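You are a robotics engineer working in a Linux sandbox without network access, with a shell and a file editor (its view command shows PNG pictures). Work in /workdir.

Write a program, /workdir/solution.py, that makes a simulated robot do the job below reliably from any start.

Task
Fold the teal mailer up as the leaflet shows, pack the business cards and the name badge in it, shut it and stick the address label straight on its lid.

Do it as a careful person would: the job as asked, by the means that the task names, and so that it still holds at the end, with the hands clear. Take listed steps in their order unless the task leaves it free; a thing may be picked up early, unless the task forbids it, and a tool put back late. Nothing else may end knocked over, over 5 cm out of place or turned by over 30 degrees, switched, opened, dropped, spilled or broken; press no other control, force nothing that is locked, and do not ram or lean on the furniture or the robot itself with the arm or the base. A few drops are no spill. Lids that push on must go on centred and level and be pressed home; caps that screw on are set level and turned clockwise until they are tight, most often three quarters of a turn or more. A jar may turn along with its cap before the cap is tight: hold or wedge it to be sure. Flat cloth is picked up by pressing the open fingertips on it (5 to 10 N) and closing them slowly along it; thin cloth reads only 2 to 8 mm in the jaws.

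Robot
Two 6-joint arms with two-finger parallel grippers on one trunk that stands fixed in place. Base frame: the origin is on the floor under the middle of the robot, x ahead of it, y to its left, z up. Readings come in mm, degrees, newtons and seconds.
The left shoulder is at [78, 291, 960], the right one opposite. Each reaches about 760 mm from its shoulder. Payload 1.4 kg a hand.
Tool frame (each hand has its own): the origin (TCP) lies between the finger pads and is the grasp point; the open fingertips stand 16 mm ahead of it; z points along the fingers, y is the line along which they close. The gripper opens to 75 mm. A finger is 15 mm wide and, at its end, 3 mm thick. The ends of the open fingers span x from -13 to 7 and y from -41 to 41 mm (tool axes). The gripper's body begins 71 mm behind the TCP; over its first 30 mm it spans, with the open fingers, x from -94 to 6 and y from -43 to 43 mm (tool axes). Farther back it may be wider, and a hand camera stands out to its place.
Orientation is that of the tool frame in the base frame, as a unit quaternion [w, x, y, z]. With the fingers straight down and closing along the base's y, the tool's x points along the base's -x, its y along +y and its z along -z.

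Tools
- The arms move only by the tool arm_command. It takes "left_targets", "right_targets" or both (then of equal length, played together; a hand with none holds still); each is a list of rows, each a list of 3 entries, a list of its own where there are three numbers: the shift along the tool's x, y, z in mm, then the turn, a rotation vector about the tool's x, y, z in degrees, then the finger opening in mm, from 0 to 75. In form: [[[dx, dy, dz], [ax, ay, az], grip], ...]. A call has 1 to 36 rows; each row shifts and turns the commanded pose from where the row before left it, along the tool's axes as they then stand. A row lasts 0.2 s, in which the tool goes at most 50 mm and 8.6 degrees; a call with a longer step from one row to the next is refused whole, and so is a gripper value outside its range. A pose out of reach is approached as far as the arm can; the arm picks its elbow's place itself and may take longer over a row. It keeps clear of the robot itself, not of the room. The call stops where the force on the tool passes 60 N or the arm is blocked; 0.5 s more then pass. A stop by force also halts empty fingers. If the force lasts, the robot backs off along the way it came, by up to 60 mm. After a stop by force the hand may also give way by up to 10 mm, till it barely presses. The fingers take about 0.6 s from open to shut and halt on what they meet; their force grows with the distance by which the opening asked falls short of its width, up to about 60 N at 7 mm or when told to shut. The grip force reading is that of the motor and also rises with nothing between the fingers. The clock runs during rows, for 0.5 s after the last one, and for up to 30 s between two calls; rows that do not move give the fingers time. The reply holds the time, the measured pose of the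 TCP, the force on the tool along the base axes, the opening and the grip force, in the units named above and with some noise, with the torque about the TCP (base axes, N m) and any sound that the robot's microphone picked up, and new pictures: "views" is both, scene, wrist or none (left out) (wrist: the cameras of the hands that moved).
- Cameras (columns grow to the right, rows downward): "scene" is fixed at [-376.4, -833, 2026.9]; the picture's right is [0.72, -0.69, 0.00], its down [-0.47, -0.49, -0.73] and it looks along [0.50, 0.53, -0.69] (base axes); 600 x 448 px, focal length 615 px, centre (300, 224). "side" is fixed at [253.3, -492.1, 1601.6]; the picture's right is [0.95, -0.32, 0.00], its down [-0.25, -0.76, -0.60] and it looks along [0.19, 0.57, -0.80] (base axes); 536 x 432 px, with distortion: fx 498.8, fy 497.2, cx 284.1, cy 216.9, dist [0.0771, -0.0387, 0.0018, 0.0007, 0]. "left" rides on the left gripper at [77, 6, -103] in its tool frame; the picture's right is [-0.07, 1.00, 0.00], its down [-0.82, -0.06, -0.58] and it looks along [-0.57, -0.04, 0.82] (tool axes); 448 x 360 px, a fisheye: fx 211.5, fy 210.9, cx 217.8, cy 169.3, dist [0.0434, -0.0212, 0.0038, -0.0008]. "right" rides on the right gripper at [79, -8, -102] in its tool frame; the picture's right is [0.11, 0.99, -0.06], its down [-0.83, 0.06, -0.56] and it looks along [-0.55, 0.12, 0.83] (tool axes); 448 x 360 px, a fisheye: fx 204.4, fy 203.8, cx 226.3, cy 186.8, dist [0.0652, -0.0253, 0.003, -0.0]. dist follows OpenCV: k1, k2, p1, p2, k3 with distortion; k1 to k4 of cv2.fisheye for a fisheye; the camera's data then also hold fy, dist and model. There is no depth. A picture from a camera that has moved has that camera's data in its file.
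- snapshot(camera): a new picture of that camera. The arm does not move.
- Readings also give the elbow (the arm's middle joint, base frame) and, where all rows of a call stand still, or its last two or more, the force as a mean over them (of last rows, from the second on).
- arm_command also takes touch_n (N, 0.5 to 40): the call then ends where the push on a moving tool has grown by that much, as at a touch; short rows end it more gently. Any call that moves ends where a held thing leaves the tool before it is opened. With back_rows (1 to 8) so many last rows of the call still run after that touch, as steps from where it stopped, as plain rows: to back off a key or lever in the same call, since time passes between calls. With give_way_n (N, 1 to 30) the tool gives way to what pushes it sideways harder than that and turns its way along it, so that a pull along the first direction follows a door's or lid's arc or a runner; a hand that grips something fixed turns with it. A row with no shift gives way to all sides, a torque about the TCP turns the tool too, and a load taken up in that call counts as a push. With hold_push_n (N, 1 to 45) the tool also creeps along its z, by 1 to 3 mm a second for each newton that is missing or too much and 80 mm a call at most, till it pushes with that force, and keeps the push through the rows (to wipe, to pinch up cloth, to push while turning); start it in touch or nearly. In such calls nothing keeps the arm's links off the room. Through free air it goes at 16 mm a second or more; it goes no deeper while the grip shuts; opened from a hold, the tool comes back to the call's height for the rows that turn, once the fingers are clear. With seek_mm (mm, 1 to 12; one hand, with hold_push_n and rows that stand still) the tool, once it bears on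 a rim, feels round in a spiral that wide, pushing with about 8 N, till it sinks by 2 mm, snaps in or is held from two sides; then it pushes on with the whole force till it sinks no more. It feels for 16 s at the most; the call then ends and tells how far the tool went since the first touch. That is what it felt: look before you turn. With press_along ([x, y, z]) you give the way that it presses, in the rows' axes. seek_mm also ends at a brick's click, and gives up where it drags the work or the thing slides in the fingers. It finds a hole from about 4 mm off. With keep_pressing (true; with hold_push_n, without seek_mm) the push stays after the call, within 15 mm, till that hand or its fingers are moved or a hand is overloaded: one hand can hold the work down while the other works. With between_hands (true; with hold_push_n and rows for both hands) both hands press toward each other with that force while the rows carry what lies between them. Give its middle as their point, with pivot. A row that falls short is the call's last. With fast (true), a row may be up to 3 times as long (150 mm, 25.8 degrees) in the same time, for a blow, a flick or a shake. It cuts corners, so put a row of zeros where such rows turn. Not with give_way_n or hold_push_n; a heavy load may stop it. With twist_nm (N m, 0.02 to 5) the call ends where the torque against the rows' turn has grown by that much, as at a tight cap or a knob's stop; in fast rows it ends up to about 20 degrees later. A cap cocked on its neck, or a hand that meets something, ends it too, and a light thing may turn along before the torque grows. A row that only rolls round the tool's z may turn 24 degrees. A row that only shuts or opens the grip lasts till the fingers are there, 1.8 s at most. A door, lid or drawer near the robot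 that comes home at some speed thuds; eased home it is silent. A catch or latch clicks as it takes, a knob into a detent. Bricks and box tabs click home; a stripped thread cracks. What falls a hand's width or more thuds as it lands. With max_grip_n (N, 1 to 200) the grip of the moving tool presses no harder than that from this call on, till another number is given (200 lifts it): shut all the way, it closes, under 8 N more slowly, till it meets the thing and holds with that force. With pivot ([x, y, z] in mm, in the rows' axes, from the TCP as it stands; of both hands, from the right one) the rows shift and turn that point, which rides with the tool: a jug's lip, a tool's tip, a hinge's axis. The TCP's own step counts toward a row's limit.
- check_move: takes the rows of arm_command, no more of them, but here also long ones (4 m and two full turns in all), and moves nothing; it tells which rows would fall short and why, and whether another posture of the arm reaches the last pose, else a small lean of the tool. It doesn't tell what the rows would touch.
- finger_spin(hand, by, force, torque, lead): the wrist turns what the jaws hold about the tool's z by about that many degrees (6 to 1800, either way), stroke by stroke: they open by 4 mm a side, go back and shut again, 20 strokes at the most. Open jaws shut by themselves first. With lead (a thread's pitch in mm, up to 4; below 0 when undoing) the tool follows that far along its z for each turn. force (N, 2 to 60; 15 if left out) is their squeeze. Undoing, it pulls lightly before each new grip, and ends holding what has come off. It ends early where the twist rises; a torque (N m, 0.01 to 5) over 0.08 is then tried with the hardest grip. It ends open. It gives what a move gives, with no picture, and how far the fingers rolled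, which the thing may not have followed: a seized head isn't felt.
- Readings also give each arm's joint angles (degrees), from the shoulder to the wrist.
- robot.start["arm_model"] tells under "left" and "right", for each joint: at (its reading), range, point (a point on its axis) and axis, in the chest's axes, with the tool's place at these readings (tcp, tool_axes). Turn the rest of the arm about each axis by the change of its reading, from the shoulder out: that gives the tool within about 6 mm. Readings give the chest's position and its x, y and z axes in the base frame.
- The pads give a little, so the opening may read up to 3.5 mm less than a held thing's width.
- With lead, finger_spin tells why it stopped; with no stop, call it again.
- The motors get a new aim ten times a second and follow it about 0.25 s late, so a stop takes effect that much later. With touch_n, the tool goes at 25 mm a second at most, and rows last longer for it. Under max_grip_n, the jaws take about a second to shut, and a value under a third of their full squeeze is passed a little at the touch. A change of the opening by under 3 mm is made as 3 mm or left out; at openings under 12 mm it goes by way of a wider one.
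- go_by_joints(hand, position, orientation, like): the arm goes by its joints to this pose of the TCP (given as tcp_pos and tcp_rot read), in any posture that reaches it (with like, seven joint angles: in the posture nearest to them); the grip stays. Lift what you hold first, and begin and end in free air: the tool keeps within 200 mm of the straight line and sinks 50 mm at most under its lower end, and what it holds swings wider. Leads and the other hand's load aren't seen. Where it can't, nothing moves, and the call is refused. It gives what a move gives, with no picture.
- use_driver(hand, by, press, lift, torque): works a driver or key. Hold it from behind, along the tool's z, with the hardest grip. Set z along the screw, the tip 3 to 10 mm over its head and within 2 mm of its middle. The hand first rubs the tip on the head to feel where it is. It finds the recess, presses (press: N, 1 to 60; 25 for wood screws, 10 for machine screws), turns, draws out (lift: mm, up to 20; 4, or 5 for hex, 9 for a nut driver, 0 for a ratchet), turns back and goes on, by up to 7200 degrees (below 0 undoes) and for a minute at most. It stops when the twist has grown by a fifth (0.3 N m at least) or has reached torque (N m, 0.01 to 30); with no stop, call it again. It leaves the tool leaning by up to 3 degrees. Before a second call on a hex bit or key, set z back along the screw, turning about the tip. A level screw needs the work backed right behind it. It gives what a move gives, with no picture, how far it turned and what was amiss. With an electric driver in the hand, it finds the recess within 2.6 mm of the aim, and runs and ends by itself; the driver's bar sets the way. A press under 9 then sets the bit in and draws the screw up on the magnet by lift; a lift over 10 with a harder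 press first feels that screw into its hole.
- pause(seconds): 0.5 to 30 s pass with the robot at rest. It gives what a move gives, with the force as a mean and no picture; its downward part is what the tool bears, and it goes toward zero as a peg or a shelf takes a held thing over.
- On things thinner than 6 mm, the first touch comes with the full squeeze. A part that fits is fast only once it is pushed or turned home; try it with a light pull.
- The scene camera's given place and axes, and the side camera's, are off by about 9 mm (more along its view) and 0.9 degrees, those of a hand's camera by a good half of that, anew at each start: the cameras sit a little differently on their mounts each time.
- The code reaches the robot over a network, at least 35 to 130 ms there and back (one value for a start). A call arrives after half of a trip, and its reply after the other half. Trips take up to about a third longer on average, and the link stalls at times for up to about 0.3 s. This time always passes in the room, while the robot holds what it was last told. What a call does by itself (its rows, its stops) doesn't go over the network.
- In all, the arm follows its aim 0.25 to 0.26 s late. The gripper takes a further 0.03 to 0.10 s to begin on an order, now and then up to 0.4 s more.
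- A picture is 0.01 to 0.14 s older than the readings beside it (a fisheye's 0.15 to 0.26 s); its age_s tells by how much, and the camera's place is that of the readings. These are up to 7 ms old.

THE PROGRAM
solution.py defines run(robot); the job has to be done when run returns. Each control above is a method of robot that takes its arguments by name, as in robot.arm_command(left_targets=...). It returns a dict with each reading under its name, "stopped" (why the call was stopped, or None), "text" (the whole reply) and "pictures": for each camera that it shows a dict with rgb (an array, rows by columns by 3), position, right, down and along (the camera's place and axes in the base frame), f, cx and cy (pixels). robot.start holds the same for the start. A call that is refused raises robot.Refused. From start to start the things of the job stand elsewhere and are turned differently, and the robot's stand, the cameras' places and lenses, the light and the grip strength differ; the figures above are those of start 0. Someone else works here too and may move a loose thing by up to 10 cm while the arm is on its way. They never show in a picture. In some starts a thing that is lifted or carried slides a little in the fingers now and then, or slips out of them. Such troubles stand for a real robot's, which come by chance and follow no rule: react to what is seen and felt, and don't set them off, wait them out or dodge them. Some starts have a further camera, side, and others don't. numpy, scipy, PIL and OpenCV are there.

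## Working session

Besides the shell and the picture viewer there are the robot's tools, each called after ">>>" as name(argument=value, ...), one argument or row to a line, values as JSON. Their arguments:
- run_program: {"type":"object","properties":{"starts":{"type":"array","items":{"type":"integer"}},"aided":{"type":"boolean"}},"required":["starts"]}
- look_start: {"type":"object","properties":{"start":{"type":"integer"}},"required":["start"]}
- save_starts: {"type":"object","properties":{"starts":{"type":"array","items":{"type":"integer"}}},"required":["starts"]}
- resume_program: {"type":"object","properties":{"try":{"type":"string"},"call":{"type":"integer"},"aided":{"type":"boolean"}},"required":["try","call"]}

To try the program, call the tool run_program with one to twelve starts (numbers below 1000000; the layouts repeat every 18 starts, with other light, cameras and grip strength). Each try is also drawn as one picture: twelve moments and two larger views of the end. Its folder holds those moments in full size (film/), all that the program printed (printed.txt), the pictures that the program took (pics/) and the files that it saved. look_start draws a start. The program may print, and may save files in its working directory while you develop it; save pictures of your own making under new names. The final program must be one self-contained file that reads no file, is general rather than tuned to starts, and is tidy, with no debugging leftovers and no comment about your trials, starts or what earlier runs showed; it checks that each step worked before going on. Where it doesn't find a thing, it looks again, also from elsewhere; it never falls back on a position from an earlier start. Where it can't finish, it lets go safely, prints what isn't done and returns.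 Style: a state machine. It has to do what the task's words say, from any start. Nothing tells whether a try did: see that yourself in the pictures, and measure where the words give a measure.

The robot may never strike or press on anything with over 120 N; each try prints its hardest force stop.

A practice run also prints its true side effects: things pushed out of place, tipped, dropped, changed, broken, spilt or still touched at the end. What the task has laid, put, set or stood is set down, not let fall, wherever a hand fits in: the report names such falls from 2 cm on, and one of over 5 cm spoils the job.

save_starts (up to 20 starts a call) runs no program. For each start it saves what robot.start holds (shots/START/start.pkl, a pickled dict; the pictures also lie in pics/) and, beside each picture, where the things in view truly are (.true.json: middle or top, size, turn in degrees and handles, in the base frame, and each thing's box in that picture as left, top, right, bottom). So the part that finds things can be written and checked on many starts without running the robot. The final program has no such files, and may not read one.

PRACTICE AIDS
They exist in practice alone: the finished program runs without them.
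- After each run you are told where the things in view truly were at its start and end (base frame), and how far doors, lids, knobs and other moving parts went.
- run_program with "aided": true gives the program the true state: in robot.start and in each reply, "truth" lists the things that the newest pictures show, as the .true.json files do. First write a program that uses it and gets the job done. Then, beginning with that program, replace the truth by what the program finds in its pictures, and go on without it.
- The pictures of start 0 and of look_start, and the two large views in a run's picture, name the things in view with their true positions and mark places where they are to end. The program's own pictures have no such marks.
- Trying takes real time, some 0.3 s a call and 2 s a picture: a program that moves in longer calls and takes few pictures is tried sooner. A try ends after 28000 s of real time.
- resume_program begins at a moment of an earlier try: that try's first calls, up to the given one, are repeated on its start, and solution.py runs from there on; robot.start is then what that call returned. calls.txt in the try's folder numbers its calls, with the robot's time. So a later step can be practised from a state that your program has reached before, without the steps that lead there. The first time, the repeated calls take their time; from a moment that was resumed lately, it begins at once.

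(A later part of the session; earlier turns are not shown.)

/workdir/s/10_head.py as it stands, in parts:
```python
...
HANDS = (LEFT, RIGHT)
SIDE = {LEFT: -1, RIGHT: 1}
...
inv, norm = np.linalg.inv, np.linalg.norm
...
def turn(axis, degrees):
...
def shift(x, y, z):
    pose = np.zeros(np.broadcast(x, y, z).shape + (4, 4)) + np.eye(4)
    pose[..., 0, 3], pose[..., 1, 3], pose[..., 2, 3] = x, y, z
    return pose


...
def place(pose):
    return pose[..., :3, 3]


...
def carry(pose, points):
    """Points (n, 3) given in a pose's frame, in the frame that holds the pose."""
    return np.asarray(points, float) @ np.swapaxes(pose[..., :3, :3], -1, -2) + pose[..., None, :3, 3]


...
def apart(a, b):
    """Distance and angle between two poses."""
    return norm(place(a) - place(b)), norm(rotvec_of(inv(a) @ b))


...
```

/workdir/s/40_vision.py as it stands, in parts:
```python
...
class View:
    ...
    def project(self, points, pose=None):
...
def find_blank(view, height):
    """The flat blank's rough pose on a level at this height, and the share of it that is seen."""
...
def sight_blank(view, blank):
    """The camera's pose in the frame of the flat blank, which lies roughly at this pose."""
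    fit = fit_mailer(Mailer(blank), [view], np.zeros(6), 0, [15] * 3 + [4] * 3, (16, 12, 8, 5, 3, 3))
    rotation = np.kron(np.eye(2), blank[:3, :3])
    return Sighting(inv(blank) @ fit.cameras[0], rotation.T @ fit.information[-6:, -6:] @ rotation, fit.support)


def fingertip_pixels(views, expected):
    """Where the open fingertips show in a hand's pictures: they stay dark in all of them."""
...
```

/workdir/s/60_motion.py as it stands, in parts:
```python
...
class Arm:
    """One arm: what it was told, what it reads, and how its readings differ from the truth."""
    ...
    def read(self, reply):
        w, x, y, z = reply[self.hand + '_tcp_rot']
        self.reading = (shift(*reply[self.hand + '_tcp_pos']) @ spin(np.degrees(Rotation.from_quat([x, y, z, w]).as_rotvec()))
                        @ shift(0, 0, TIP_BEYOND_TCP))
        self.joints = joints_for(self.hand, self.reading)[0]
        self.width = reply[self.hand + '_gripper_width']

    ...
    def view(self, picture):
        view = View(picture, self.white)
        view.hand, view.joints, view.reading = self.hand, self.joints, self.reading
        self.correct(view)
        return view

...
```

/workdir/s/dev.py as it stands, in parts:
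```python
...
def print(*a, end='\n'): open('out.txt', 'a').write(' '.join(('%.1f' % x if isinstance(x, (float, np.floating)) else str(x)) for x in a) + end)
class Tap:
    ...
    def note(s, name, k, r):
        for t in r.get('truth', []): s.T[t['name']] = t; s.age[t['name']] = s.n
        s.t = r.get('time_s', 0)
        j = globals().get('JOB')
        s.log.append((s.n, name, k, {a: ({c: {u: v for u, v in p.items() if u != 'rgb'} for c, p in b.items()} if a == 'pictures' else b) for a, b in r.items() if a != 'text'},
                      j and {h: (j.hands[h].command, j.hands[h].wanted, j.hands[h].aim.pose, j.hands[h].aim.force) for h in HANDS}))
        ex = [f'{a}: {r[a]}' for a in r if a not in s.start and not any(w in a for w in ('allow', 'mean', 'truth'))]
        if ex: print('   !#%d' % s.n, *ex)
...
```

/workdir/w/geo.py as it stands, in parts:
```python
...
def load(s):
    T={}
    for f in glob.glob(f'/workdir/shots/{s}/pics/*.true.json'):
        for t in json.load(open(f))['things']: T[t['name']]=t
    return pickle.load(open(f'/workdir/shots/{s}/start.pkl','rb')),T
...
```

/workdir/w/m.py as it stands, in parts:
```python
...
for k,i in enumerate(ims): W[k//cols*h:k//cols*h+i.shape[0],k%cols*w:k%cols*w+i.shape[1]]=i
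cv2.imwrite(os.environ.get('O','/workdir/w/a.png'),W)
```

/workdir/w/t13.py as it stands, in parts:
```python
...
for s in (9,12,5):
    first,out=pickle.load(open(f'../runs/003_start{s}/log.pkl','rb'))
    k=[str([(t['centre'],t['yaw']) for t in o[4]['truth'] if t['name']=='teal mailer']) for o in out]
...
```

>>> run_program(
  starts=[0,2,3,4,8,9,13,15,17],
  aided=true,
)

```text
start 0: the program ran to its end; ended at 223 s after 145 calls; force stops 0; side effects: none; picture: runs/044_start0/film.png
truly, at the start (base frame, mm): teal mailer middle [529.0, 61.0, 751.0], turned 86.0 degrees; business cards middle [401.0, -236.0, 759.0], turned -143.0 degrees; teal mailer inside top [525.0, 62.0, 752.0], turned 86.0 degrees; name badge middle [709.0, -113.0, 758.0], turned -91.0 degrees; address label middle [389.0, 375.0, 825.0], turned -94.0 degrees; teal mailer left lid wing middle [354.0, -42.0, 751.0], turned to 0.0 degrees (shut 90.0, open 0.0); teal mailer tuck flap middle [283.0, 76.0, 751.0], turned to -0.0 degrees (shut 90.0, open 0.0); teal mailer right lid wing middle [368.0, 186.0, 751.0], turned to 0.0 degrees (shut 90.0, open 0.0); teal mailer lid middle [363.0, 72.0, 751.0], turned to -0.0 degrees (shut 90.0, open 0.0); teal mailer left back ear middle [439.0, -56.0, 751.0], turned to 0.0 degrees (shut 90.0, open 0.0); teal mailer right back ear middle [454.0, 189.0, 751.0], turned to 0.0 degrees (shut 90.0, open 0.0); teal mailer back wall middle [445.0, 67.0, 751.0], turned to -0.0 degrees (shut 90.0, open 0.0); teal mailer left outer wall middle [521.0, -68.0, 751.0], turned to -0.0 degrees (shut 90.0, open 0.0); teal mailer left wall top middle [519.0, -100.0, 751.0], turned to 0.0 degrees (shut 90.0, open 0.0); teal mailer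 left inner wall middle [517.0, -130.0, 751.0], turned to 0.0 degrees (shut 90.0, open 0.0); label feeder middle [433.0, 372.0, 787.0], turned -94.0 degrees
truly, at the end (base frame, mm): teal mailer middle [529.0, 61.0, 751.0], turned 86.0 degrees; business cards middle [401.0, -236.0, 759.0], turned -143.0 degrees; teal mailer inside top [525.0, 62.0, 752.0], turned 86.0 degrees; name badge middle [709.0, -113.0, 758.0], turned -91.0 degrees; address label middle [389.0, 375.0, 825.0], turned -94.0 degrees; label feeder middle [433.0, 372.0, 787.0], turned -94.0 degrees; name slat middle [422.0, -433.0, 767.0], turned -90.0 degrees; name slat middle [459.0, -432.0, 767.0], turned -90.0 degrees; name slat middle [497.0, -432.0, 767.0], turned -90.0 degrees; teal mailer right lid wing middle [368.0, 186.0, 751.0], turned to 0.0 degrees (shut 90.0, open 0.0); slat holder middle [516.0, -432.0, 757.0], turned -90.0 degrees; name slat middle [535.0, -432.0, 767.0], turned -90.0 degrees; teal mailer right back ear middle [454.0, 189.0, 751.0], turned to 0.0 degrees (shut 90.0, open 0.0); name slat middle [573.0, -432.0, 767.0], turned -90.0 degrees; teal mailer right inner wall middle [541.0, 253.0, 751.0], turned to 0.0 degrees (shut 90.0, open 0.0); teal mailer right wall top middle [539.0, 222.0, 751.0], turned to 0.0 degrees (shut 90.0, open 0.0)
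truly, parts that move: teal mailer left lid wing turns from 90 (shut) to 0 (open) degrees: 0 at the start, 0 to 0 on the way, 0 at the end; teal mailer tuck flap turns from 90 (shut) to 0 (open) degrees: -0 at the start, -0 to -0 on the way, -0 at the end; teal mailer right lid wing turns from 90 (shut) to 0 (open) degrees: 0 at the start, 0 to 0 on the way, 0 at the end; teal mailer lid turns from 90 (shut) to 0 (open) degrees: -0 at the start, -0 to -0 on the way, -0 at the end; teal mailer left back ear turns from 90 (shut) to 0 (open) degrees: 0 at the start, 0 to 0 on the way, 0 at the end; teal mailer right back ear turns from 90 (shut) to 0 (open) degrees: 0 at the start, 0 to 0 on the way, 0 at the end; teal mailer back wall turns from 90 (shut) to 0 (open) degrees: -0 at the start, -0 to -0 on the way, -0 at the end; teal mailer left outer wall turns from 90 (shut) to 0 (open) degrees: -0 at the start, -0 to -0 on the way, -0 at the end

start 2: the program ran to its end; ended at 224 s after 145 calls; force stops 0; side effects: none; picture: runs/044_start2/film.png
truly, at the start (base frame, mm): teal mailer middle [524.0, 172.0, 745.0], turned 109.0 degrees; business cards middle [495.0, -233.0, 752.0], turned -18.0 degrees; teal mailer inside top [521.0, 170.0, 746.0], turned 109.0 degrees; name badge middle [444.0, -78.0, 752.0], turned 55.0 degrees; address label middle [407.0, 435.0, 819.0], turned -75.0 degrees; teal mailer left lid wing middle [403.0, 8.0, 745.0], turned to 0.0 degrees (shut 90.0, open 0.0); teal mailer right lid wing middle [328.0, 223.0, 745.0], turned to 0.0 degrees (shut 90.0, open 0.0); teal mailer right back ear middle [406.0, 260.0, 745.0], turned to 0.0 degrees (shut 90.0, open 0.0); teal mailer tuck flap middle [292.0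, 90.0, 745.0], turned to -0.0 degrees (shut 90.0, open 0.0); teal mailer lid middle [367.0, 116.0, 745.0], turned to -0.0 degrees (shut 90.0, open 0.0); teal mailer left back ear middle [487.0, 29.0, 745.0], turned to 0.0 degrees (shut 90.0, open 0.0); teal mailer back wall middle [445.0, 144.0, 745.0], turned to -0.0 degrees (shut 90.0, open 0.0); teal mailer right outer wall middle [481.0, 294.0, 745.0], turned to -0.0 degrees (shut 90.0, open 0.0); teal mailer right wall top middle [471.0, 324.0, 745.0], turned to 0.0 degrees (shut 90.0, open 0.0); teal mailer right inner wall middle [461.0, 353.0, 745.0], turned to 0.0 degrees (shut 90.0, open 0.0); label feeder middle [450.0, 446.0, 781.0], turned -75.0 degrees
truly, at the end (base frame, mm): teal mailer middle [524.0, 172.0, 745.0], turned 109.0 degrees; business cards middle [495.0, -233.0, 752.0], turned -18.0 degrees; teal mailer inside top [521.0, 170.0, 746.0], turned 109.0 degrees; name badge middle [444.0, -78.0, 752.0], turned 55.0 degrees; address label middle [407.0, 435.0, 819.0], turned -75.0 degrees; name slat middle [430.0, -392.0, 761.0], turned -83.0 degrees; label feeder middle [450.0, 446.0, 781.0], turned -75.0 degrees; name slat middle [468.0, -387.0, 761.0], turned -83.0 degrees; teal mailer right lid wing middle [328.0, 223.0, 745.0], turned to 0.0 degrees (shut 90.0, open 0.0); teal mailer right back ear middle [406.0, 260.0, 745.0], turned to 0.0 degrees (shut 90.0, open 0.0); teal mailer right inner wall middle [461.0, 353.0, 745.0], turned to 0.0 degrees (shut 90.0, open 0.0); name slat middle [505.0, -383.0, 761.0], turned -83.0 degrees; teal mailer right wall top middle [471.0, 324.0, 745.0], turned to 0.0 degrees (shut 90.0, open 0.0); teal mailer right outer wall middle [481.0, 294.0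, 745.0], turned to -0.0 degrees (shut 90.0, open 0.0); slat holder middle [524.0, -380.0, 751.0], turned -83.0 degrees; name slat middle [543.0, -378.0, 761.0], turned -83.0 degrees
truly, parts that move: teal mailer left lid wing turns from 90 (shut) to 0 (open) degrees: 0 at the start, 0 to 0 on the way, 0 at the end; teal mailer right lid wing turns from 90 (shut) to 0 (open) degrees: 0 at the start, 0 to 0 on the way, 0 at the end; teal mailer right back ear turns from 90 (shut) to 0 (open) degrees: 0 at the start, 0 to 0 on the way, 0 at the end; teal mailer tuck flap turns from 90 (shut) to 0 (open) degrees: -0 at the start, -0 to -0 on the way, -0 at the end; teal mailer lid turns from 90 (shut) to 0 (open) degrees: -0 at the start, -0 to -0 on the way, -0 at the end; teal mailer left back ear turns from 90 (shut) to 0 (open) degrees: 0 at the start, 0 to 0 on the way, 0 at the end; teal mailer back wall turns from 90 (shut) to 0 (open) degrees: -0 at the start, -0 to -0 on the way, -0 at the end; teal mailer right outer wall turns from 90 (shut) to 0 (open) degrees: -0 at the start, -0 to -0 on the way, -0 at the end

start 3: the program ran to its end; ended at 241 s after 144 calls; force stops 0; side effects: none; picture: runs/044_start3/film.png
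truly, at the start (base frame, mm): teal mailer middle [485.0, 89.0, 753.0], turned -2.0 degrees; business cards middle [444.0, -182.0, 761.0], turned 105.0 degrees; teal mailer inside top [485.0, 93.0, 754.0], turned -2.0 degrees; name badge middle [704.0, -82.0, 760.0], turned 123.0 degrees; address label middle [441.0, 427.0, 828.0], turned -68.0 degrees; teal mailer left front ear middle [360.0, 11.0, 753.0], turned to -0.0 degrees (shut 90.0, open 0.0); teal mailer left inner wall middle [293.0, 96.0, 753.0], turned to 0.0 degrees (shut 90.0, open 0.0); teal mailer left wall top middle [324.0, 95.0, 753.0], turned to 0.0 degrees (shut 90.0, open 0.0); teal mailer left outer wall middle [355.0, 93.0, 753.0], turned to -0.0 degrees (shut 90.0, open 0.0); teal mailer left back ear middle [365.0, 176.0, 753.0], turned to 0.0 degrees (shut 90.0, open 0.0); teal mailer left lid wing middle [377.0, 261.0, 753.0], turned to 0.0 degrees (shut 90.0, open 0.0); teal mailer front wall middle [482.0, 5.0, 753.0], turned to 0.0 degrees (shut 90.0, open 0.0); teal mailer back wall middle [488.0, 173.0, 753.0], turned to -0.0 degrees (shut 90.0, open 0.0); teal mailer lid middle [491.0, 256.0, 753.0], turned to -0.0 degrees (shut 90.0, open 0.0); teal mailer tuck flap middle [493.0, 336.0, 753.0], turned to -0.0 degrees (shut 90.0, open 0.0); teal mailer right front ear middle [605.0, 3.0, 753.0], turned to -0.0 degrees (shut 90.0, open 0.0)
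truly, at the end (base frame, mm): teal mailer middle [485.0, 89.0, 753.0], turned -2.0 degrees; business cards middle [444.0, -182.0, 761.0], turned 105.0 degrees; teal mailer inside top [485.0, 93.0, 754.0], turned -2.0 degrees; name badge middle [704.0, -82.0, 760.0], turned 123.0 degrees; address label middle [441.0, 427.0, 828.0], turned -68.0 degrees; name slat middle [458.0, -429.0, 770.0], turned -78.0 degrees; teal mailer left lid wing middle [377.0, 261.0, 753.0], turned to 0.0 degrees (shut 90.0, open 0.0); label feeder middle [482.0, 444.0, 790.0], turned -68.0 degrees; name slat middle [497.0, -421.0, 770.0], turned -78.0 degrees; teal mailer tuck flap middle [493.0, 336.0, 753.0], turned to -0.0 degrees (shut 90.0, open 0.0); teal mailer left back ear middle [365.0, 176.0, 753.0], turned to 0.0 degrees (shut 90.0, open 0.0); name slat middle [536.0, -413.0, 770.0], turned -78.0 degrees; teal mailer lid middle [491.0, 256.0, 753.0], turned to -0.0 degrees (shut 90.0, open 0.0); slat holder middle [556.0, -409.0, 760.0], turned -78.0 degrees; name slat middle [576.0, -405.0, 770.0], turned -78.0 degrees; teal mailer back wall middle [488.0, 173.0, 753.0], turned to -0.0 degrees (shut 90.0, open 0.0)
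truly, parts that move: teal mailer left front ear turns from 90 (shut) to 0 (open) degrees: -0 at the start, -0 to -0 on the way, -0 at the end; teal mailer left inner wall turns from 90 (shut) to 0 (open) degrees: 0 at the start, 0 to 0 on the way, 0 at the end; teal mailer left wall top turns from 90 (shut) to 0 (open) degrees: 0 at the start, 0 to 0 on the way, 0 at the end; teal mailer left outer wall turns from 90 (shut) to 0 (open) degrees: -0 at the start, -0 to -0 on the way, -0 at the end; teal mailer left back ear turns from 90 (shut) to 0 (open) degrees: 0 at the start, 0 to 0 on the way, 0 at the end; teal mailer left lid wing turns from 90 (shut) to 0 (open) degrees: 0 at the start, 0 to 0 on the way, 0 at the end; teal mailer front wall turns from 90 (shut) to 0 (open) degrees: 0 at the start, 0 to 0 on the way, 0 at the end; teal mailer back wall turns from 90 (shut) to 0 (open) degrees: -0 at the start, -0 to -0 on the way, -0 at the end

start 4: the program ran to its end; ended at 226 s after 144 calls; force stops 0; side effects: none; picture: runs/044_start4/film.png
truly, at the start (base frame, mm): teal mailer middle [520.0, 123.0, 744.0], turned 138.0 degrees; business cards middle [620.0, -277.0, 753.0], turned 52.0 degrees; teal mailer inside top [518.0, 120.0, 745.0], turned 138.0 degrees; name badge middle [436.0, -241.0, 751.0], turned -79.0 degrees; address label middle [640.0, 306.0, 818.0], turned -50.0 degrees; teal mailer right back ear middle [374.0, 143.0, 744.0], turned to 0.0 degrees (shut 90.0, open 0.0); teal mailer right lid wing middle [323.0, 73.0, 744.0], turned to 0.0 degrees (shut 90.0, open 0.0); teal mailer right inner wall middle [377.0, 251.0, 744.0], turned to 0.0 degrees (shut 90.0, open 0.0); teal mailer right wall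 top middle [400.0, 230.0, 744.0], turned to 0.0 degrees (shut 90.0, open 0.0); teal mailer right outer wall middle [423.0, 210.0, 744.0], turned to 0.0 degrees (shut 90.0, open 0.0); teal mailer lid middle [409.0, -1.0, 744.0], turned to -0.0 degrees (shut 90.0, open 0.0); teal mailer back wall middle [464.0, 60.0, 744.0], turned to -0.0 degrees (shut 90.0, open 0.0); teal mailer tuck flap middle [356.0, -61.0, 744.0], turned to -0.0 degrees (shut 90.0, open 0.0); teal mailer right front ear middle [483.0, 266.0, 744.0], turned to -0.0 degrees (shut 90.0, open 0.0); name slat middle [517.0, -468.0, 760.0], turned -83.0 degrees; teal mailer front wall middle [576.0, 186.0, 744.0], turned to 0.0 degrees (shut 90.0, open 0.0)
truly, at the end (base frame, mm): teal mailer middle [520.0, 123.0, 744.0], turned 138.0 degrees; business cards middle [620.0, -277.0, 753.0], turned 52.0 degrees; teal mailer inside top [518.0, 120.0, 745.0], turned 138.0 degrees; name badge middle [436.0, -241.0, 751.0], turned -79.0 degrees; address label middle [640.0, 306.0, 818.0], turned -50.0 degrees; teal mailer right inner wall middle [377.0, 251.0, 744.0], turned to 0.0 degrees (shut 90.0, open 0.0); teal mailer right wall top middle [400.0, 230.0, 744.0], turned to 0.0 degrees (shut 90.0, open 0.0); teal mailer right outer wall middle [423.0, 210.0, 744.0], turned to 0.0 degrees (shut 90.0, open 0.0); name slat middle [517.0, -468.0, 760.0], turned -83.0 degrees; teal mailer right front ear middle [483.0, 266.0, 744.0], turned to -0.0 degrees (shut 90.0, open 0.0); teal mailer right back ear middle [374.0, 143.0, 744.0], turned to 0.0 degrees (shut 90.0, open 0.0); name slat middle [555.0, -463.0, 760.0], turned -83.0 degrees; name slat middle [593.0, -458.0, 760.0], turned -83.0 degrees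; teal mailer right lid wing middle [323.0, 73.0, 744.0], turned to 0.0 degrees (shut 90.0, open 0.0); slat holder middle [612.0, -456.0, 750.0], turned -83.0 degrees; teal mailer tuck flap middle [356.0, -61.0, 744.0], turned to -0.0 degrees (shut 90.0, open 0.0)
truly, parts that move: teal mailer right back ear turns from 90 (shut) to 0 (open) degrees: 0 at the start, 0 to 0 on the way, 0 at the end; teal mailer right lid wing turns from 90 (shut) to 0 (open) degrees: 0 at the start, 0 to 0 on the way, 0 at the end; teal mailer right inner wall turns from 90 (shut) to 0 (open) degrees: 0 at the start, 0 to 0 on the way, 0 at the end; teal mailer right wall top turns from 90 (shut) to 0 (open) degrees: 0 at the start, 0 to 0 on the way, 0 at the end; teal mailer right outer wall turns from 90 (shut) to 0 (open) degrees: 0 at the start, 0 to 0 on the way, 0 at the end; teal mailer lid turns from 90 (shut) to 0 (open) degrees: -0 at the start, -0 to -0 on the way, -0 at the end; teal mailer back wall turns from 90 (shut) to 0 (open) degrees: -0 at the start, -0 to -0 on the way, -0 at the end; teal mailer tuck flap turns from 90 (shut) to 0 (open) degrees: -0 at the start, -0 to -0 on the way, -0 at the end

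start 8: the program ran to its end; ended at 231 s after 144 calls; force stops 0; side effects: none; picture: runs/044_start8/film.png
truly, at the start (base frame, mm): teal mailer middle [408.0, 144.0, 758.0], turned -35.0 degrees; business cards middle [542.0, -74.0, 765.0], turned 25.0 degrees; teal mailer inside top [410.0, 148.0, 759.0], turned -35.0 degrees; name badge middle [529.0, -214.0, 765.0], turned -134.0 degrees; address label middle [547.0, 438.0, 832.0], turned -69.0 degrees; teal mailer left front ear middle [260.0, 147.0, 758.0], turned to -0.0 degrees (shut 90.0, open 0.0); teal mailer left outer wall middle [302.0, 219.0, 758.0], turned to 0.0 degrees (shut 90.0, open 0.0); teal mailer left wall top middle [276.0, 237.0, 758.0], turned to 0.0 degrees (shut 90.0, open 0.0); teal mailer left inner wall middle [251.0, 255.0, 758.0], turned to 0.0 degrees (shut 90.0, open 0.0); teal mailer left back ear middle [355.0, 282.0, 758.0], turned to 0.0 degrees (shut 90.0, open 0.0); teal mailer front wall middle [360.0, 76.0, 758.0], turned to 0.0 degrees (shut 90.0, open 0.0); name slat middle [489.0, -407.0, 774.0], turned -77.0 degrees; teal mailer back wall middle [456.0, 213.0, 758.0], turned to -0.0 degrees (shut 90.0, open 0.0); name slat middle [527.0, -398.0, 774.0], turned -77.0 degrees; teal mailer left lid wing middle [411.0, 348.0, 758.0], turned to 0.0 degrees (shut 90.0, open 0.0); name slat middle [565.0, -390.0, 774.0], turned -77.0 degrees
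truly, at the end (base frame, mm): teal mailer middle [408.0, 144.0, 758.0], turned -35.0 degrees; business cards middle [542.0, -74.0, 765.0], turned 25.0 degrees; teal mailer inside top [410.0, 148.0, 759.0], turned -35.0 degrees; name badge middle [529.0, -214.0, 765.0], turned -134.0 degrees; address label middle [547.0, 438.0, 832.0], turned -69.0 degrees; teal mailer left back ear middle [355.0, 282.0, 758.0], turned to 0.0 degrees (shut 90.0, open 0.0); teal mailer left lid wing middle [411.0, 348.0, 758.0], turned to 0.0 degrees (shut 90.0, open 0.0); teal mailer left inner wall middle [251.0, 255.0, 758.0], turned to 0.0 degrees (shut 90.0, open 0.0); teal mailer left wall top middle [276.0, 237.0, 758.0], turned to 0.0 degrees (shut 90.0, open 0.0); teal mailer left outer wall middle [302.0, 219.0, 758.0], turned to 0.0 degrees (shut 90.0, open 0.0); name slat middle [489.0, -407.0, 774.0], turned -77.0 degrees; name slat middle [527.0, -398.0, 774.0], turned -77.0 degrees; teal mailer lid middle [504.0, 281.0, 758.0], turned to -0.0 degrees (shut 90.0, open 0.0); teal mailer back wall middle [456.0, 213.0, 758.0], turned to -0.0 degrees (shut 90.0, open 0.0); teal mailer left front ear middle [260.0, 147.0, 758.0], turned to -0.0 degrees (shut 90.0, open 0.0); name slat middle [565.0, -390.0, 774.0], turned -77.0 degrees
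truly, parts that move: teal mailer left front ear turns from 90 (shut) to 0 (open) degrees: -0 at the start, -0 to -0 on the way, -0 at the end; teal mailer left outer wall turns from 90 (shut) to 0 (open) degrees: 0 at the start, 0 to 0 on the way, 0 at the end; teal mailer left wall top turns from 90 (shut) to 0 (open) degrees: 0 at the start, 0 to 0 on the way, 0 at the end; teal mailer left inner wall turns from 90 (shut) to 0 (open) degrees: 0 at the start, 0 to 0 on the way, 0 at the end; teal mailer left back ear turns from 90 (shut) to 0 (open) degrees: 0 at the start, 0 to 0 on the way, 0 at the end; teal mailer front wall turns from 90 (shut) to 0 (open) degrees: 0 at the start, 0 to 0 on the way, 0 at the end; teal mailer back wall turns from 90 (shut) to 0 (open) degrees: -0 at the start, -0 to -0 on the way, -0 at the end; teal mailer left lid wing turns from 90 (shut) to 0 (open) degrees: 0 at the start, 0 to 0 on the way, 0 at the end

start 9: the program ran to its end; ended at 224 s after 144 calls; force stops 0; side effects: none; picture: runs/044_start9/film.png
truly, at the start (base frame, mm): teal mailer middle [445.0, 104.0, 743.0], turned -92.0 degrees; business cards middle [576.0, -151.0, 751.0], turned 20.0 degrees; teal mailer inside top [449.0, 104.0, 744.0], turned -92.0 degrees; name badge middle [704.0, -105.0, 750.0], turned -92.0 degrees; address label middle [589.0, 427.0, 818.0], turned -109.0 degrees; teal mailer front wall middle [361.0, 108.0, 743.0], turned to 0.0 degrees (shut 90.0, open 0.0); teal mailer left front ear middle [367.0, 230.0, 743.0], turned to -0.0 degrees (shut 90.0, open 0.0); teal mailer left outer wall middle [450.0, 234.0, 743.0], turned to 0.0 degrees (shut 90.0, open 0.0); teal mailer right front ear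 middle [358.0, -15.0, 743.0], turned to -0.0 degrees (shut 90.0, open 0.0); teal mailer left wall top middle [451.0, 266.0, 743.0], turned to 0.0 degrees (shut 90.0, open 0.0); teal mailer left inner wall middle [452.0, 296.0, 743.0], turned to 0.0 degrees (shut 90.0, open 0.0); name slat middle [558.0, -371.0, 758.0], turned -78.0 degrees; teal mailer right outer wall middle [440.0, -25.0, 743.0], turned to 0.0 degrees (shut 90.0, open 0.0); teal mailer back wall middle [529.0, 101.0, 743.0], turned to -0.0 degrees (shut 90.0, open 0.0); teal mailer left back ear middle [532.0, 224.0, 743.0], turned to 0.0 degrees (shut 90.0, open 0.0); teal mailer right wall top middle [439.0, -57.0, 743.0], turned to 0.0 degrees (shut 90.0, open 0.0)
truly, at the end (base frame, mm): teal mailer middle [445.0, 104.0, 743.0], turned -92.0 degrees; business cards middle [576.0, -151.0, 751.0], turned 20.0 degrees; teal mailer inside top [449.0, 104.0, 744.0], turned -92.0 degrees; name badge middle [704.0, -105.0, 750.0], turned -92.0 degrees; address label middle [589.0, 427.0, 818.0], turned -109.0 degrees; teal mailer left front ear middle [367.0, 230.0, 743.0], turned to -0.0 degrees (shut 90.0, open 0.0); teal mailer left inner wall middle [452.0, 296.0, 743.0], turned to 0.0 degrees (shut 90.0, open 0.0); teal mailer left wall top middle [451.0, 266.0, 743.0], turned to 0.0 degrees (shut 90.0, open 0.0); teal mailer left outer wall middle [450.0, 234.0, 743.0], turned to 0.0 degrees (shut 90.0, open 0.0); name slat middle [558.0, -371.0, 758.0], turned -78.0 degrees; teal mailer front wall middle [361.0, 108.0, 743.0], turned to 0.0 degrees (shut 90.0, open 0.0); teal mailer left back ear middle [532.0, 224.0, 743.0], turned to 0.0 degrees (shut 90.0, open 0.0); name slat middle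 [593.0, -363.0, 758.0], turned -78.0 degrees; label feeder middle [630.0, 412.0, 780.0], turned -109.0 degrees; name slat middle [628.0, -355.0, 758.0], turned -78.0 degrees; teal mailer right inner wall middle [438.0, -88.0, 743.0], turned to 0.0 degrees (shut 90.0, open 0.0)
truly, parts that move: teal mailer front wall turns from 90 (shut) to 0 (open) degrees: 0 at the start, 0 to 0 on the way, 0 at the end; teal mailer left front ear turns from 90 (shut) to 0 (open) degrees: -0 at the start, -0 to -0 on the way, -0 at the end; teal mailer left outer wall turns from 90 (shut) to 0 (open) degrees: 0 at the start, 0 to 0 on the way, 0 at the end; teal mailer right front ear turns from 90 (shut) to 0 (open) degrees: -0 at the start, -0 to -0 on the way, -0 at the end; teal mailer left wall top turns from 90 (shut) to 0 (open) degrees: 0 at the start, 0 to 0 on the way, 0 at the end; teal mailer left inner wall turns from 90 (shut) to 0 (open) degrees: 0 at the start, 0 to 0 on the way, 0 at the end; teal mailer right outer wall turns from 90 (shut) to 0 (open) degrees: 0 at the start, 0 to 0 on the way, 0 at the end; teal mailer back wall turns from 90 (shut) to 0 (open) degrees: -0 at the start, -0 to -0 on the way, -0 at the end

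start 13: the program ran to its end; ended at 232 s after 144 calls; force stops 0; side effects: none; picture: runs/044_start13/film.png
truly, at the start (base frame, mm): teal mailer middle [425.0, 39.0, 751.0], turned 134.0 degrees; business cards middle [621.0, -413.0, 759.0], turned 14.0 degrees; teal mailer inside top [422.0, 36.0, 752.0], turned 134.0 degrees; name badge middle [422.0, -337.0, 758.0], turned -51.0 degrees; address label middle [456.0, 261.0, 825.0], turned -99.0 degrees; name slat middle [386.0, -547.0, 766.0], turned -88.0 degrees; name slat middle [420.0, -529.0, 766.0], turned -88.0 degrees; name slat middle [456.0, -544.0, 766.0], turned -88.0 degrees; teal mailer right inner wall middle [292.0, 178.0, 751.0], turned to 0.0 degrees (shut 90.0, open 0.0); label feeder middle [500.0, 254.0, 788.0], turned -99.0 degrees; slat holder middle [474.0, -543.0, 757.0], turned -88.0 degrees; name slat middle [491.0, -543.0, 766.0], turned -88.0 degrees; teal mailer right front ear middle [400.0, 185.0, 751.0], turned to -0.0 degrees (shut 90.0, open 0.0); teal mailer right wall top middle [314.0, 156.0, 751.0], turned to 0.0 degrees (shut 90.0, open 0.0); teal mailer right outer wall middle [335.0, 133.0, 751.0], turned to 0.0 degrees (shut 90.0, open 0.0); name slat middle [527.0, -541.0, 766.0], turned -88.0 degrees
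truly, at the end (base frame, mm): teal mailer middle [425.0, 39.0, 751.0], turned 134.0 degrees; business cards middle [621.0, -413.0, 759.0], turned 14.0 degrees; teal mailer inside top [422.0, 36.0, 752.0], turned 134.0 degrees; name badge middle [422.0, -337.0, 758.0], turned -51.0 degrees; address label middle [456.0, 261.0, 825.0], turned -99.0 degrees; name slat middle [386.0, -547.0, 766.0], turned -88.0 degrees; name slat middle [420.0, -529.0, 766.0], turned -88.0 degrees; label feeder middle [500.0, 254.0, 788.0], turned -99.0 degrees; teal mailer right inner wall middle [292.0, 178.0, 751.0], turned to 0.0 degrees (shut 90.0, open 0.0); name slat middle [456.0, -544.0, 766.0], turned -88.0 degrees; teal mailer right front ear middle [400.0, 185.0, 751.0], turned to -0.0 degrees (shut 90.0, open 0.0); teal mailer right wall top middle [314.0, 156.0, 751.0], turned to 0.0 degrees (shut 90.0, open 0.0); teal mailer left lid wing middle [382.0, -160.0, 751.0], turned to 0.0 degrees (shut 90.0, open 0.0); slat holder middle [474.0, -543.0, 757.0], turned -88.0 degrees; name slat middle [491.0, -543.0, 766.0], turned -88.0 degrees; teal mailer tuck flap middle [246.0, -131.0, 751.0], turned to -0.0 degrees (shut 90.0, open 0.0)
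truly, parts that move: teal mailer right inner wall turns from 90 (shut) to 0 (open) degrees: 0 at the start, 0 to 0 on the way, 0 at the end; teal mailer right front ear turns from 90 (shut) to 0 (open) degrees: -0 at the start, -0 to -0 on the way, -0 at the end; teal mailer right wall top turns from 90 (shut) to 0 (open) degrees: 0 at the start, 0 to 0 on the way, 0 at the end; teal mailer right outer wall turns from 90 (shut) to 0 (open) degrees: 0 at the start, 0 to 0 on the way, 0 at the end; teal mailer left lid wing turns from 90 (shut) to 0 (open) degrees: 0 at the start, 0 to 0 on the way, 0 at the end; teal mailer tuck flap turns from 90 (shut) to 0 (open) degrees: -0 at the start, -0 to -0 on the way, -0 at the end; teal mailer front wall turns from 90 (shut) to 0 (open) degrees: 0 at the start, 0 to 0 on the way, 0 at the end; teal mailer right back ear turns from 90 (shut) to 0 (open) degrees: 0 at the start, 0 to 0 on the way, 0 at the end

start 15: the program ran to its end; ended at 225 s after 144 calls; force stops 0; side effects: none; picture: runs/044_start15/film.png
truly, at the start (base frame, mm): teal mailer middle [376.0, -91.0, 743.0], turned -120.0 degrees; business cards middle [537.0, -317.0, 752.0], turned 100.0 degrees; teal mailer inside top [379.0, -93.0, 744.0], turned -120.0 degrees; name badge middle [382.0, -400.0, 750.0], turned 74.0 degrees; address label middle [638.0, 219.0, 818.0], turned -99.0 degrees; name slat middle [276.0, -596.0, 758.0], turned -100.0 degrees; name slat middle [312.0, -602.0, 758.0], turned -100.0 degrees; name slat middle [347.0, -609.0, 758.0], turned -100.0 degrees; slat holder middle [365.0, -612.0, 749.0], turned -100.0 degrees; name slat middle [383.0, -615.0, 758.0], turned -100.0 degrees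; name slat middle [418.0, -622.0, 758.0], turned -100.0 degrees; teal mailer front wall middle [304.0, -49.0, 743.0], turned to -0.0 degrees (shut 90.0, open 0.0); teal mailer left front ear middle [367.0, 56.0, 743.0], turned to -0.0 degrees (shut 90.0, open 0.0); name slat middle [453.0, -628.0, 758.0], turned -100.0 degrees; teal mailer left outer wall middle [441.0, 21.0, 743.0], turned to -0.0 degrees (shut 90.0, open 0.0); teal mailer left wall top middle [457.0, 48.0, 743.0], turned to -0.0 degrees (shut 90.0, open 0.0)
truly, at the end (base frame, mm): teal mailer middle [376.0, -91.0, 743.0], turned -120.0 degrees; business cards middle [537.0, -317.0, 752.0], turned 100.0 degrees; teal mailer inside top [379.0, -93.0, 744.0], turned -120.0 degrees; name badge middle [382.0, -400.0, 750.0], turned 74.0 degrees; address label middle [638.0, 219.0, 818.0], turned -99.0 degrees; teal mailer right inner wall middle [279.0, -257.0, 743.0], turned to -0.0 degrees (shut 90.0, open 0.0); teal mailer right wall top middle [295.0, -231.0, 743.0], turned to -0.0 degrees (shut 90.0, open 0.0); teal mailer right back ear middle [385.0, -239.0, 743.0], turned to 0.0 degrees (shut 90.0, open 0.0); teal mailer right outer wall middle [310.0, -204.0, 743.0], turned to 0.0 degrees (shut 90.0, open 0.0); teal mailer right lid wing middle [464.0, -275.0, 743.0], turned to 0.0 degrees (shut 90.0, open 0.0); name slat middle [276.0, -596.0, 758.0], turned -100.0 degrees; name slat middle [312.0, -602.0, 758.0], turned -100.0 degrees; name slat middle [347.0, -609.0, 758.0], turned -100.0 degrees; teal mailer right front ear middle [243.0, -156.0, 743.0], turned to 0.0 degrees (shut 90.0, open 0.0); name slat middle [383.0, -615.0, 758.0], turned -100.0 degrees; slat holder middle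 [365.0, -612.0, 749.0], turned -100.0 degrees
truly, parts that move: teal mailer front wall turns from 90 (shut) to 0 (open) degrees: -0 at the start, -0 to -0 on the way, -0 at the end; teal mailer left front ear turns from 90 (shut) to 0 (open) degrees: -0 at the start, -0 to -0 on the way, -0 at the end; teal mailer left outer wall turns from 90 (shut) to 0 (open) degrees: -0 at the start, -0 to -0 on the way, -0 at the end; teal mailer left wall top turns from 90 (shut) to 0 (open) degrees: -0 at the start, -0 to -0 on the way, -0 at the end; teal mailer right inner wall turns from 90 (shut) to 0 (open) degrees: -0 at the start, -0 to -0 on the way, -0 at the end; teal mailer right front ear turns from 90 (shut) to 0 (open) degrees: 0 at the start, 0 to 0 on the way, 0 at the end; teal mailer right wall top turns from 90 (shut) to 0 (open) degrees: -0 at the start, -0 to -0 on the way, -0 at the end; teal mailer left inner wall turns from 90 (shut) to 0 (open) degrees: -0 at the start, -0 to -0 on the way, -0 at the end

start 17: the program ran to its end; ended at 227 s after 144 calls; force stops 0; side effects: none; picture: runs/044_start17/film.png
truly, at the start (base frame, mm): teal mailer middle [468.0, -237.0, 748.0], turned -114.0 degrees; business cards middle [374.0, -532.0, 756.0], turned 155.0 degrees; teal mailer inside top [472.0, -239.0, 749.0], turned -114.0 degrees; name badge middle [618.0, -514.0, 755.0], turned 102.0 degrees; address label middle [693.0, 33.0, 822.0], turned -90.0 degrees; name slat middle [343.0, -700.0, 764.0], turned -105.0 degrees; teal mailer left front ear middle [443.0, -92.0, 748.0], turned to -0.0 degrees (shut 90.0, open 0.0); name slat middle [380.0, -710.0, 764.0], turned -105.0 degrees; name slat middle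 [416.0, -719.0, 764.0], turned -105.0 degrees; teal mailer front wall middle [392.0, -203.0, 748.0], turned to 0.0 degrees (shut 90.0, open 0.0); slat holder middle [434.0, -724.0, 754.0], turned -105.0 degrees; teal mailer left outer wall middle [521.0, -119.0, 748.0], turned to 0.0 degrees (shut 90.0, open 0.0); teal mailer left wall top middle [534.0, -90.0, 748.0], turned to 0.0 degrees (shut 90.0, open 0.0); name slat middle [453.0, -729.0, 764.0], turned -105.0 degrees; teal mailer left inner wall middle [547.0, -62.0, 748.0], turned to 0.0 degrees (shut 90.0, open 0.0); teal mailer right inner wall middle [389.0, -413.0, 748.0], turned to 0.0 degrees (shut 90.0, open 0.0)
truly, at the end (base frame, mm): teal mailer middle [468.0, -237.0, 748.0], turned -114.0 degrees; business cards middle [374.0, -532.0, 756.0], turned 155.0 degrees; teal mailer inside top [472.0, -239.0, 749.0], turned -114.0 degrees; name badge middle [618.0, -514.0, 755.0], turned 102.0 degrees; address label middle [693.0, 33.0, 822.0], turned -90.0 degrees; teal mailer right front ear middle [343.0, -315.0, 748.0], turned to -0.0 degrees (shut 90.0, open 0.0); teal mailer right inner wall middle [389.0, -413.0, 748.0], turned to 0.0 degrees (shut 90.0, open 0.0); teal mailer right wall top middle [402.0, -384.0, 748.0], turned to 0.0 degrees (shut 90.0, open 0.0); teal mailer right outer wall middle [415.0, -356.0, 748.0], turned to 0.0 degrees (shut 90.0, open 0.0); teal mailer right back ear middle [493.0, -383.0, 748.0], turned to 0.0 degrees (shut 90.0, open 0.0); teal mailer front wall middle [392.0, -203.0, 748.0], turned to 0.0 degrees (shut 90.0, open 0.0); teal mailer back wall middle [545.0, -272.0, 748.0], turned to -0.0 degrees (shut 90.0, open 0.0); teal mailer right lid wing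 middle [575.0, -410.0, 748.0], turned to 0.0 degrees (shut 90.0, open 0.0); name slat middle [343.0, -700.0, 764.0], turned -105.0 degrees; teal mailer left front ear middle [443.0, -92.0, 748.0], turned to -0.0 degrees (shut 90.0, open 0.0); name slat middle [380.0, -710.0, 764.0], turned -105.0 degrees
truly, parts that move: teal mailer left front ear turns from 90 (shut) to 0 (open) degrees: -0 at the start, -0 to -0 on the way, -0 at the end; teal mailer front wall turns from 90 (shut) to 0 (open) degrees: 0 at the start, 0 to 0 on the way, 0 at the end; teal mailer left outer wall turns from 90 (shut) to 0 (open) degrees: 0 at the start, 0 to 0 on the way, 0 at the end; teal mailer left wall top turns from 90 (shut) to 0 (open) degrees: 0 at the start, 0 to 0 on the way, 0 at the end; teal mailer left inner wall turns from 90 (shut) to 0 (open) degrees: 0 at the start, 0 to 0 on the way, 0 at the end; teal mailer right inner wall turns from 90 (shut) to 0 (open) degrees: 0 at the start, 0 to 0 on the way, 0 at the end; teal mailer right front ear turns from 90 (shut) to 0 (open) degrees: -0 at the start, -0 to -0 on the way, -0 at the end; teal mailer right wall top turns from 90 (shut) to 0 (open) degrees: 0 at the start, 0 to 0 on the way, 0 at the end
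```

```bash
cd /workdir; for d in runs/044*; do echo $d $(tail -4 $d/out.txt | cut -c1-150); done
```

```text
runs/044_start0 !#139 taken: !#141 taken: !#143 taken: real 136 cpu 6
runs/044_start13 !#139 taken: !#141 taken: !#143 taken: real 142 cpu 6
runs/044_start15 !#139 taken: !#141 taken: !#143 taken: real 139 cpu 6
runs/044_start17 !#139 taken: !#141 taken: !#143 taken: real 137 cpu 6
runs/044_start2 !#140 taken: !#142 taken: !#144 taken: real 139 cpu 6
runs/044_start3 !#139 taken: !#141 taken: !#143 taken: real 145 cpu 6
runs/044_start4 !#139 taken: !#141 taken: !#143 taken: real 136 cpu 6
runs/044_start8 !#139 taken: !#141 taken: !#143 taken: real 141 cpu 6
runs/044_start9 !#139 taken: !#141 taken: !#143 taken: real 141 cpu 6
```

```bash
cd /workdir/s && sed -i "s/('allow', 'mean', 'truth')/('allow', 'mean', 'truth', 'taken')/" dev.py && cat > off.py <<'E'
# offline helpers: exec the modules, load a run's log as views
import glob,pickle,sys,os,time
exec(''.join(open(f).read() for f in sorted(glob.glob('/workdir/s/[0-9]*.py'))))
np.set_printoptions(precision=2,suppress=True,linewidth=200)
def rdir(run,s): return glob.glob(f'/workdir/runs/{run:03d}_start{s}')[0]
def starts(run): return sorted(int(d.split('start')[1]) for d in glob.glob(f'/workdir/runs/{run:03d}_start*'))
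def getlog(run,s,pics=True):
    d=rdir(run,s);L=pickle.load(open(d+'/log.pkl','rb'))
    if pics:
        for c in('left','right','scene','side'):
            P=[e[3]['pictures'][c] for e in L if c in e[3].get('pictures',{})];F=sorted(glob.glob(f'{d}/pics/*_{c}.png'))
            for p,f in zip(P[::-1],F[::-1]): p['rgb']=cv2.imread(f)[...,::-1];p['file']=f
    return L
def getviews(L,arms=None):
    arms=arms or {h:Arm(h,L[0][3]) for h in HANDS};V=[];T={}
    for n,name,k,r,_ in L:
        for t in r.get('truth',[]): T[t['name']]=t
        for h in HANDS:
            if h+'_tcp_pos' in r: arms[h].read(r)
            if name!='start' and h in r.get('pictures',{}): v=arms[h].view(r['pictures'][h]);v.n=n;v.T=dict(T);v.file=r['pictures'][h]['file'];V.append(v)
    return arms,V,T
CEN={'teal mailer':(0,0),'lid':(0,166.7),'tuck flap':(0,246.5),'back wall':(0,83.9),'front wall':(0,-83.9)}
for sd,sg in SIDE.items():
    for n,(x,y) in {'lid wing':(114.2,168.2),'back ear':(122.6,82.4),'front ear':(122.6,-82.4),'outer wall':(129.8,0),'wall top':(161.2,0),'inner wall':(192,0)}.items(): CEN[sd+' '+n]=(sg*x,y)
def flatpose(T):
    A,B=map(np.array,zip(*[(CEN[n],t['centre']) for t in T.values() for n in [t['name'].replace('teal mailer ','')] if n in CEN]))
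    R=turn(Z,np.degrees(np.angle((((B-B.mean(0))[:,:2]@[1,1j])*((A-A.mean(0))@[1,1j]).conj()).sum())))
    return shift(*B.mean(0))@R@shift(*-A.mean(0),0)
def tile(ims,cols,name='/workdir/w/a.png'):
    ims=[(np.clip(i,0,1)*255).astype(np.uint8) if i.dtype!=np.uint8 else i for i in ims];ims=[np.dstack([i]*3) if i.ndim==2 else i for i in ims]
    h=max(i.shape[0] for i in ims)+2;w=max(i.shape[1] for i in ims)+2;W=np.zeros((h*-(-len(ims)//cols),w*cols,3),np.uint8)
    for k,i in enumerate(ims): W[k//cols*h:k//cols*h+i.shape[0],k%cols*w:k%cols*w+i.shape[1]]=i
    cv2.imwrite(name,W[...,::-1])
E
cat > /tmp/a.py <<'E'
from off import *
D={}
for s in starts(44):
    L=getlog(44,s);arms,V,T=getviews(L);B=flatpose(T);out=[];t0=time.time();tips={}
    for v in V:
        share,b=find_blank(v,755);sg=sight_blank(v,b);prev=[e[4][v.hand][1] for e in L[1:] if e[0]<v.n-1][-1]
        out.append(dict(h=v.hand,q=v.joints,told=v.told_pose,read=v.reading,cam=sg.camera,H=sg.information,sup=sg.support,share=share,dq=v.joints-prev))
    for h in HANDS:
        vs=[v for v in V if v.hand==h];m=np.mean([inv(v.told_pose)@v.reading for v in vs],0)
        tips[h]=(m,vs[0].lens,fingertip_pixels(vs,vs[0].project(carry(m,[[4,-38.6,0],[4,38.6,0]]),np.eye(4))))
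    D[s]=(B,out,tips);e=np.array([apart(B@o['cam'],o['told']) for o in out])
    print(s,'t%.0f'%(time.time()-t0),'share',np.percentile([o['share'] for o in out],[0,10,50]),'sup',np.percentile([o['sup'] for o in out],[0,10,50]),'bad',[(round(float(o['share']),2),o['sup']) for o,x in zip(out,e) if x[0]>40 or x[1]>10])
    for h in HANDS:
        E=np.array([(lambda a:(a.read(r),np.r_[st[h][1]-a.joints,place(a.reading)-place(st[h][2])])[1])(arms[h]) for n,name,k,r,st in L if h+'_targets' in k])
        print('   lag',np.median(E,0),np.std(E,0))
pickle.dump(D,open('/tmp/D.pkl','wb'))
E
PYTHONPATH=. python3 /tmp/a.py
```

```text
Traceback (most recent call last):
  File "/tmp/a.py", line 1, in <module>
    from off import *
  File "/workdir/s/off.py", line 3, in <module>
    exec(''.join(open(f).read() for f in sorted(glob.glob('/workdir/s/[0-9]*.py'))))
    ~~~~^^^^^^^^^^^^^^^^^^^^^^^^^^^^^^^^^^^^^^^^^^^^^^^^^^^^^^^^^^^^^^^^^^^^^^^^^^^^
  File "<string>", line 10, in <module>
ModuleNotFoundError: No module named 'cv2'
```

```bash
cd /workdir/s && echo $PYTHONPATH; cp /tmp/a.py a.py; python3 a.py
```

```text
0 t8 share [0.38 0.68 0.86] sup [121.  177.1 238.5] bad []
   lag [-0.02  0.08 -0.15  0.15 -0.08 -0.02 -0.11  0.14  0.24] [0.2  0.23 0.34 0.38 0.18 0.27 1.1  1.05 0.93]
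   lag [ 0.01  0.12 -0.21  0.12  0.05 -0.05 -0.59 -0.12 -0.52] [0.15 0.5  0.86 0.53 0.16 0.21 1.2  1.16 1.22]
2 t8 share [0.08 0.58 0.75] sup [ 47.  151.3 232. ] bad [(0.46, 98), (0.6, 75), (0.5, 91), (0.55, 57), (0.08, 47)]
   lag [ 0.01  0.06  0.08 -0.17 -0.08 -0.02 -0.44  0.13  0.21] [0.15 0.34 0.3  0.4  0.17 0.21 1.15 0.87 1.29]
   lag [ 0.07 -0.07  0.14 -0.02  0.07 -0.    0.33 -0.14 -0.39] [0.17 0.45 0.84 0.53 0.22 0.19 1.19 1.06 1.41]
3 t8 share [0.12 0.74 0.94] sup [ 60.  206.8 278. ] bad [(0.85, 131), (0.74, 72)]
   lag [-0.01 -0.12  0.18 -0.15 -0.16 -0.    0.28  0.3  -0.27] [0.1  0.27 0.42 0.36 0.2  0.18 0.74 0.6  0.78]
   lag [ 0.18 -0.06  0.12 -0.07  0.06  0.35  0.68 -1.08  0.09] [0.19 0.31 0.52 0.5  0.33 0.21 0.75 0.79 1.04]
4 t9 share [0.16 0.65 0.83] sup [104.  175.9 239.5] bad [(0.81, 141)]
   lag [ 0.09  0.03 -0.03 -0.16 -0.05  0.15 -0.48  0.87  0.39] [0.19 0.26 0.26 0.25 0.21 0.21 0.78 0.65 1.1 ]
   lag [ 0.06 -0.07 -0.06  0.11  0.08  0.1   0.57 -0.16 -0.51] [0.17 0.22 0.37 0.41 0.19 0.23 0.89 0.86 1.59]
8 t9 share [0.05 0.7  0.84] sup [  0.  139.4 242. ] bad [(0.05, 0), (0.76, 64), (0.83, 65), (0.85, 40), (0.83, 39), (0.8, 44), (0.74, 98)]
   lag [-0.03  0.1   0.01 -0.07 -0.03  0.06 -0.31 -0.07  0.23] [0.08 0.24 0.25 0.3  0.17 0.17 0.73 0.62 0.98]
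   lag [-0.04  0.03 -0.08  0.07  0.04 -0.06 -0.32  0.38 -0.24] [0.14 0.19 0.25 0.29 0.22 0.16 0.77 0.75 0.86]
9 t8 share [0.32 0.64 0.82] sup [ 33.  176.6 252.5] bad [(0.57, 33)]
   lag [ 0.04 -0.05  0.13 -0.11  0.02  0.08  0.03  0.33 -0.08] [0.14 0.25 0.32 0.37 0.17 0.18 1.06 0.72 1.01]
   lag [-0.07  0.06 -0.27  0.1  -0.06  0.   -0.66  0.01 -0.62] [0.15 0.26 0.5  0.46 0.25 0.23 0.99 0.85 1.14]
13 t8 share [0.21 0.69 0.86] sup [ 98.  183.6 226.5] bad []
   lag [ 0.03  0.05 -0.19  0.03 -0.02  0.04 -0.1   0.45 -0.47] [0.1  0.23 0.27 0.3  0.19 0.21 1.02 0.77 1.23]
   lag [-0.08  0.2  -0.16 -0.06  0.1  -0.09 -1.13  0.32  0.03] [0.22 0.25 0.34 0.29 0.22 0.24 1.17 0.92 1.  ]
15 t8 share [0.07 0.53 0.78] sup [ 28.  155.6 241. ] bad [(0.07, 39), (0.34, 48), (0.27, 53), (0.48, 47), (0.36, 47), (0.4, 42), (0.49, 28)]
   lag [ 0.06 -0.04 -0.04  0.24  0.1   0.07  0.71 -0.23 -0.41] [0.09 0.27 0.28 0.35 0.19 0.19 0.78 0.92 1.32]
   lag [-0.01 -0.08  0.13 -0.13 -0.04 -0.15  0.07  0.17 -0.21] [0.13 0.22 0.23 0.27 0.2  0.18 0.82 0.55 0.78]
17 t8 share [0.04 0.67 0.85] sup [  0. 172. 261.] bad [(0.04, 0), (0.78, 101), (0.67, 74), (0.8, 103)]
   lag [ 0.04  0.09 -0.31  0.22  0.11  0.07 -0.53  0.28 -0.63] [0.11 0.29 0.58 0.38 0.19 0.21 0.98 0.87 1.51]
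   lag [-0.05  0.04  0.05 -0.18  0.03  0.   -0.34  0.45  0.14] [0.13 0.24 0.24 0.33 0.2  0.21 0.81 0.72 1.05]
```

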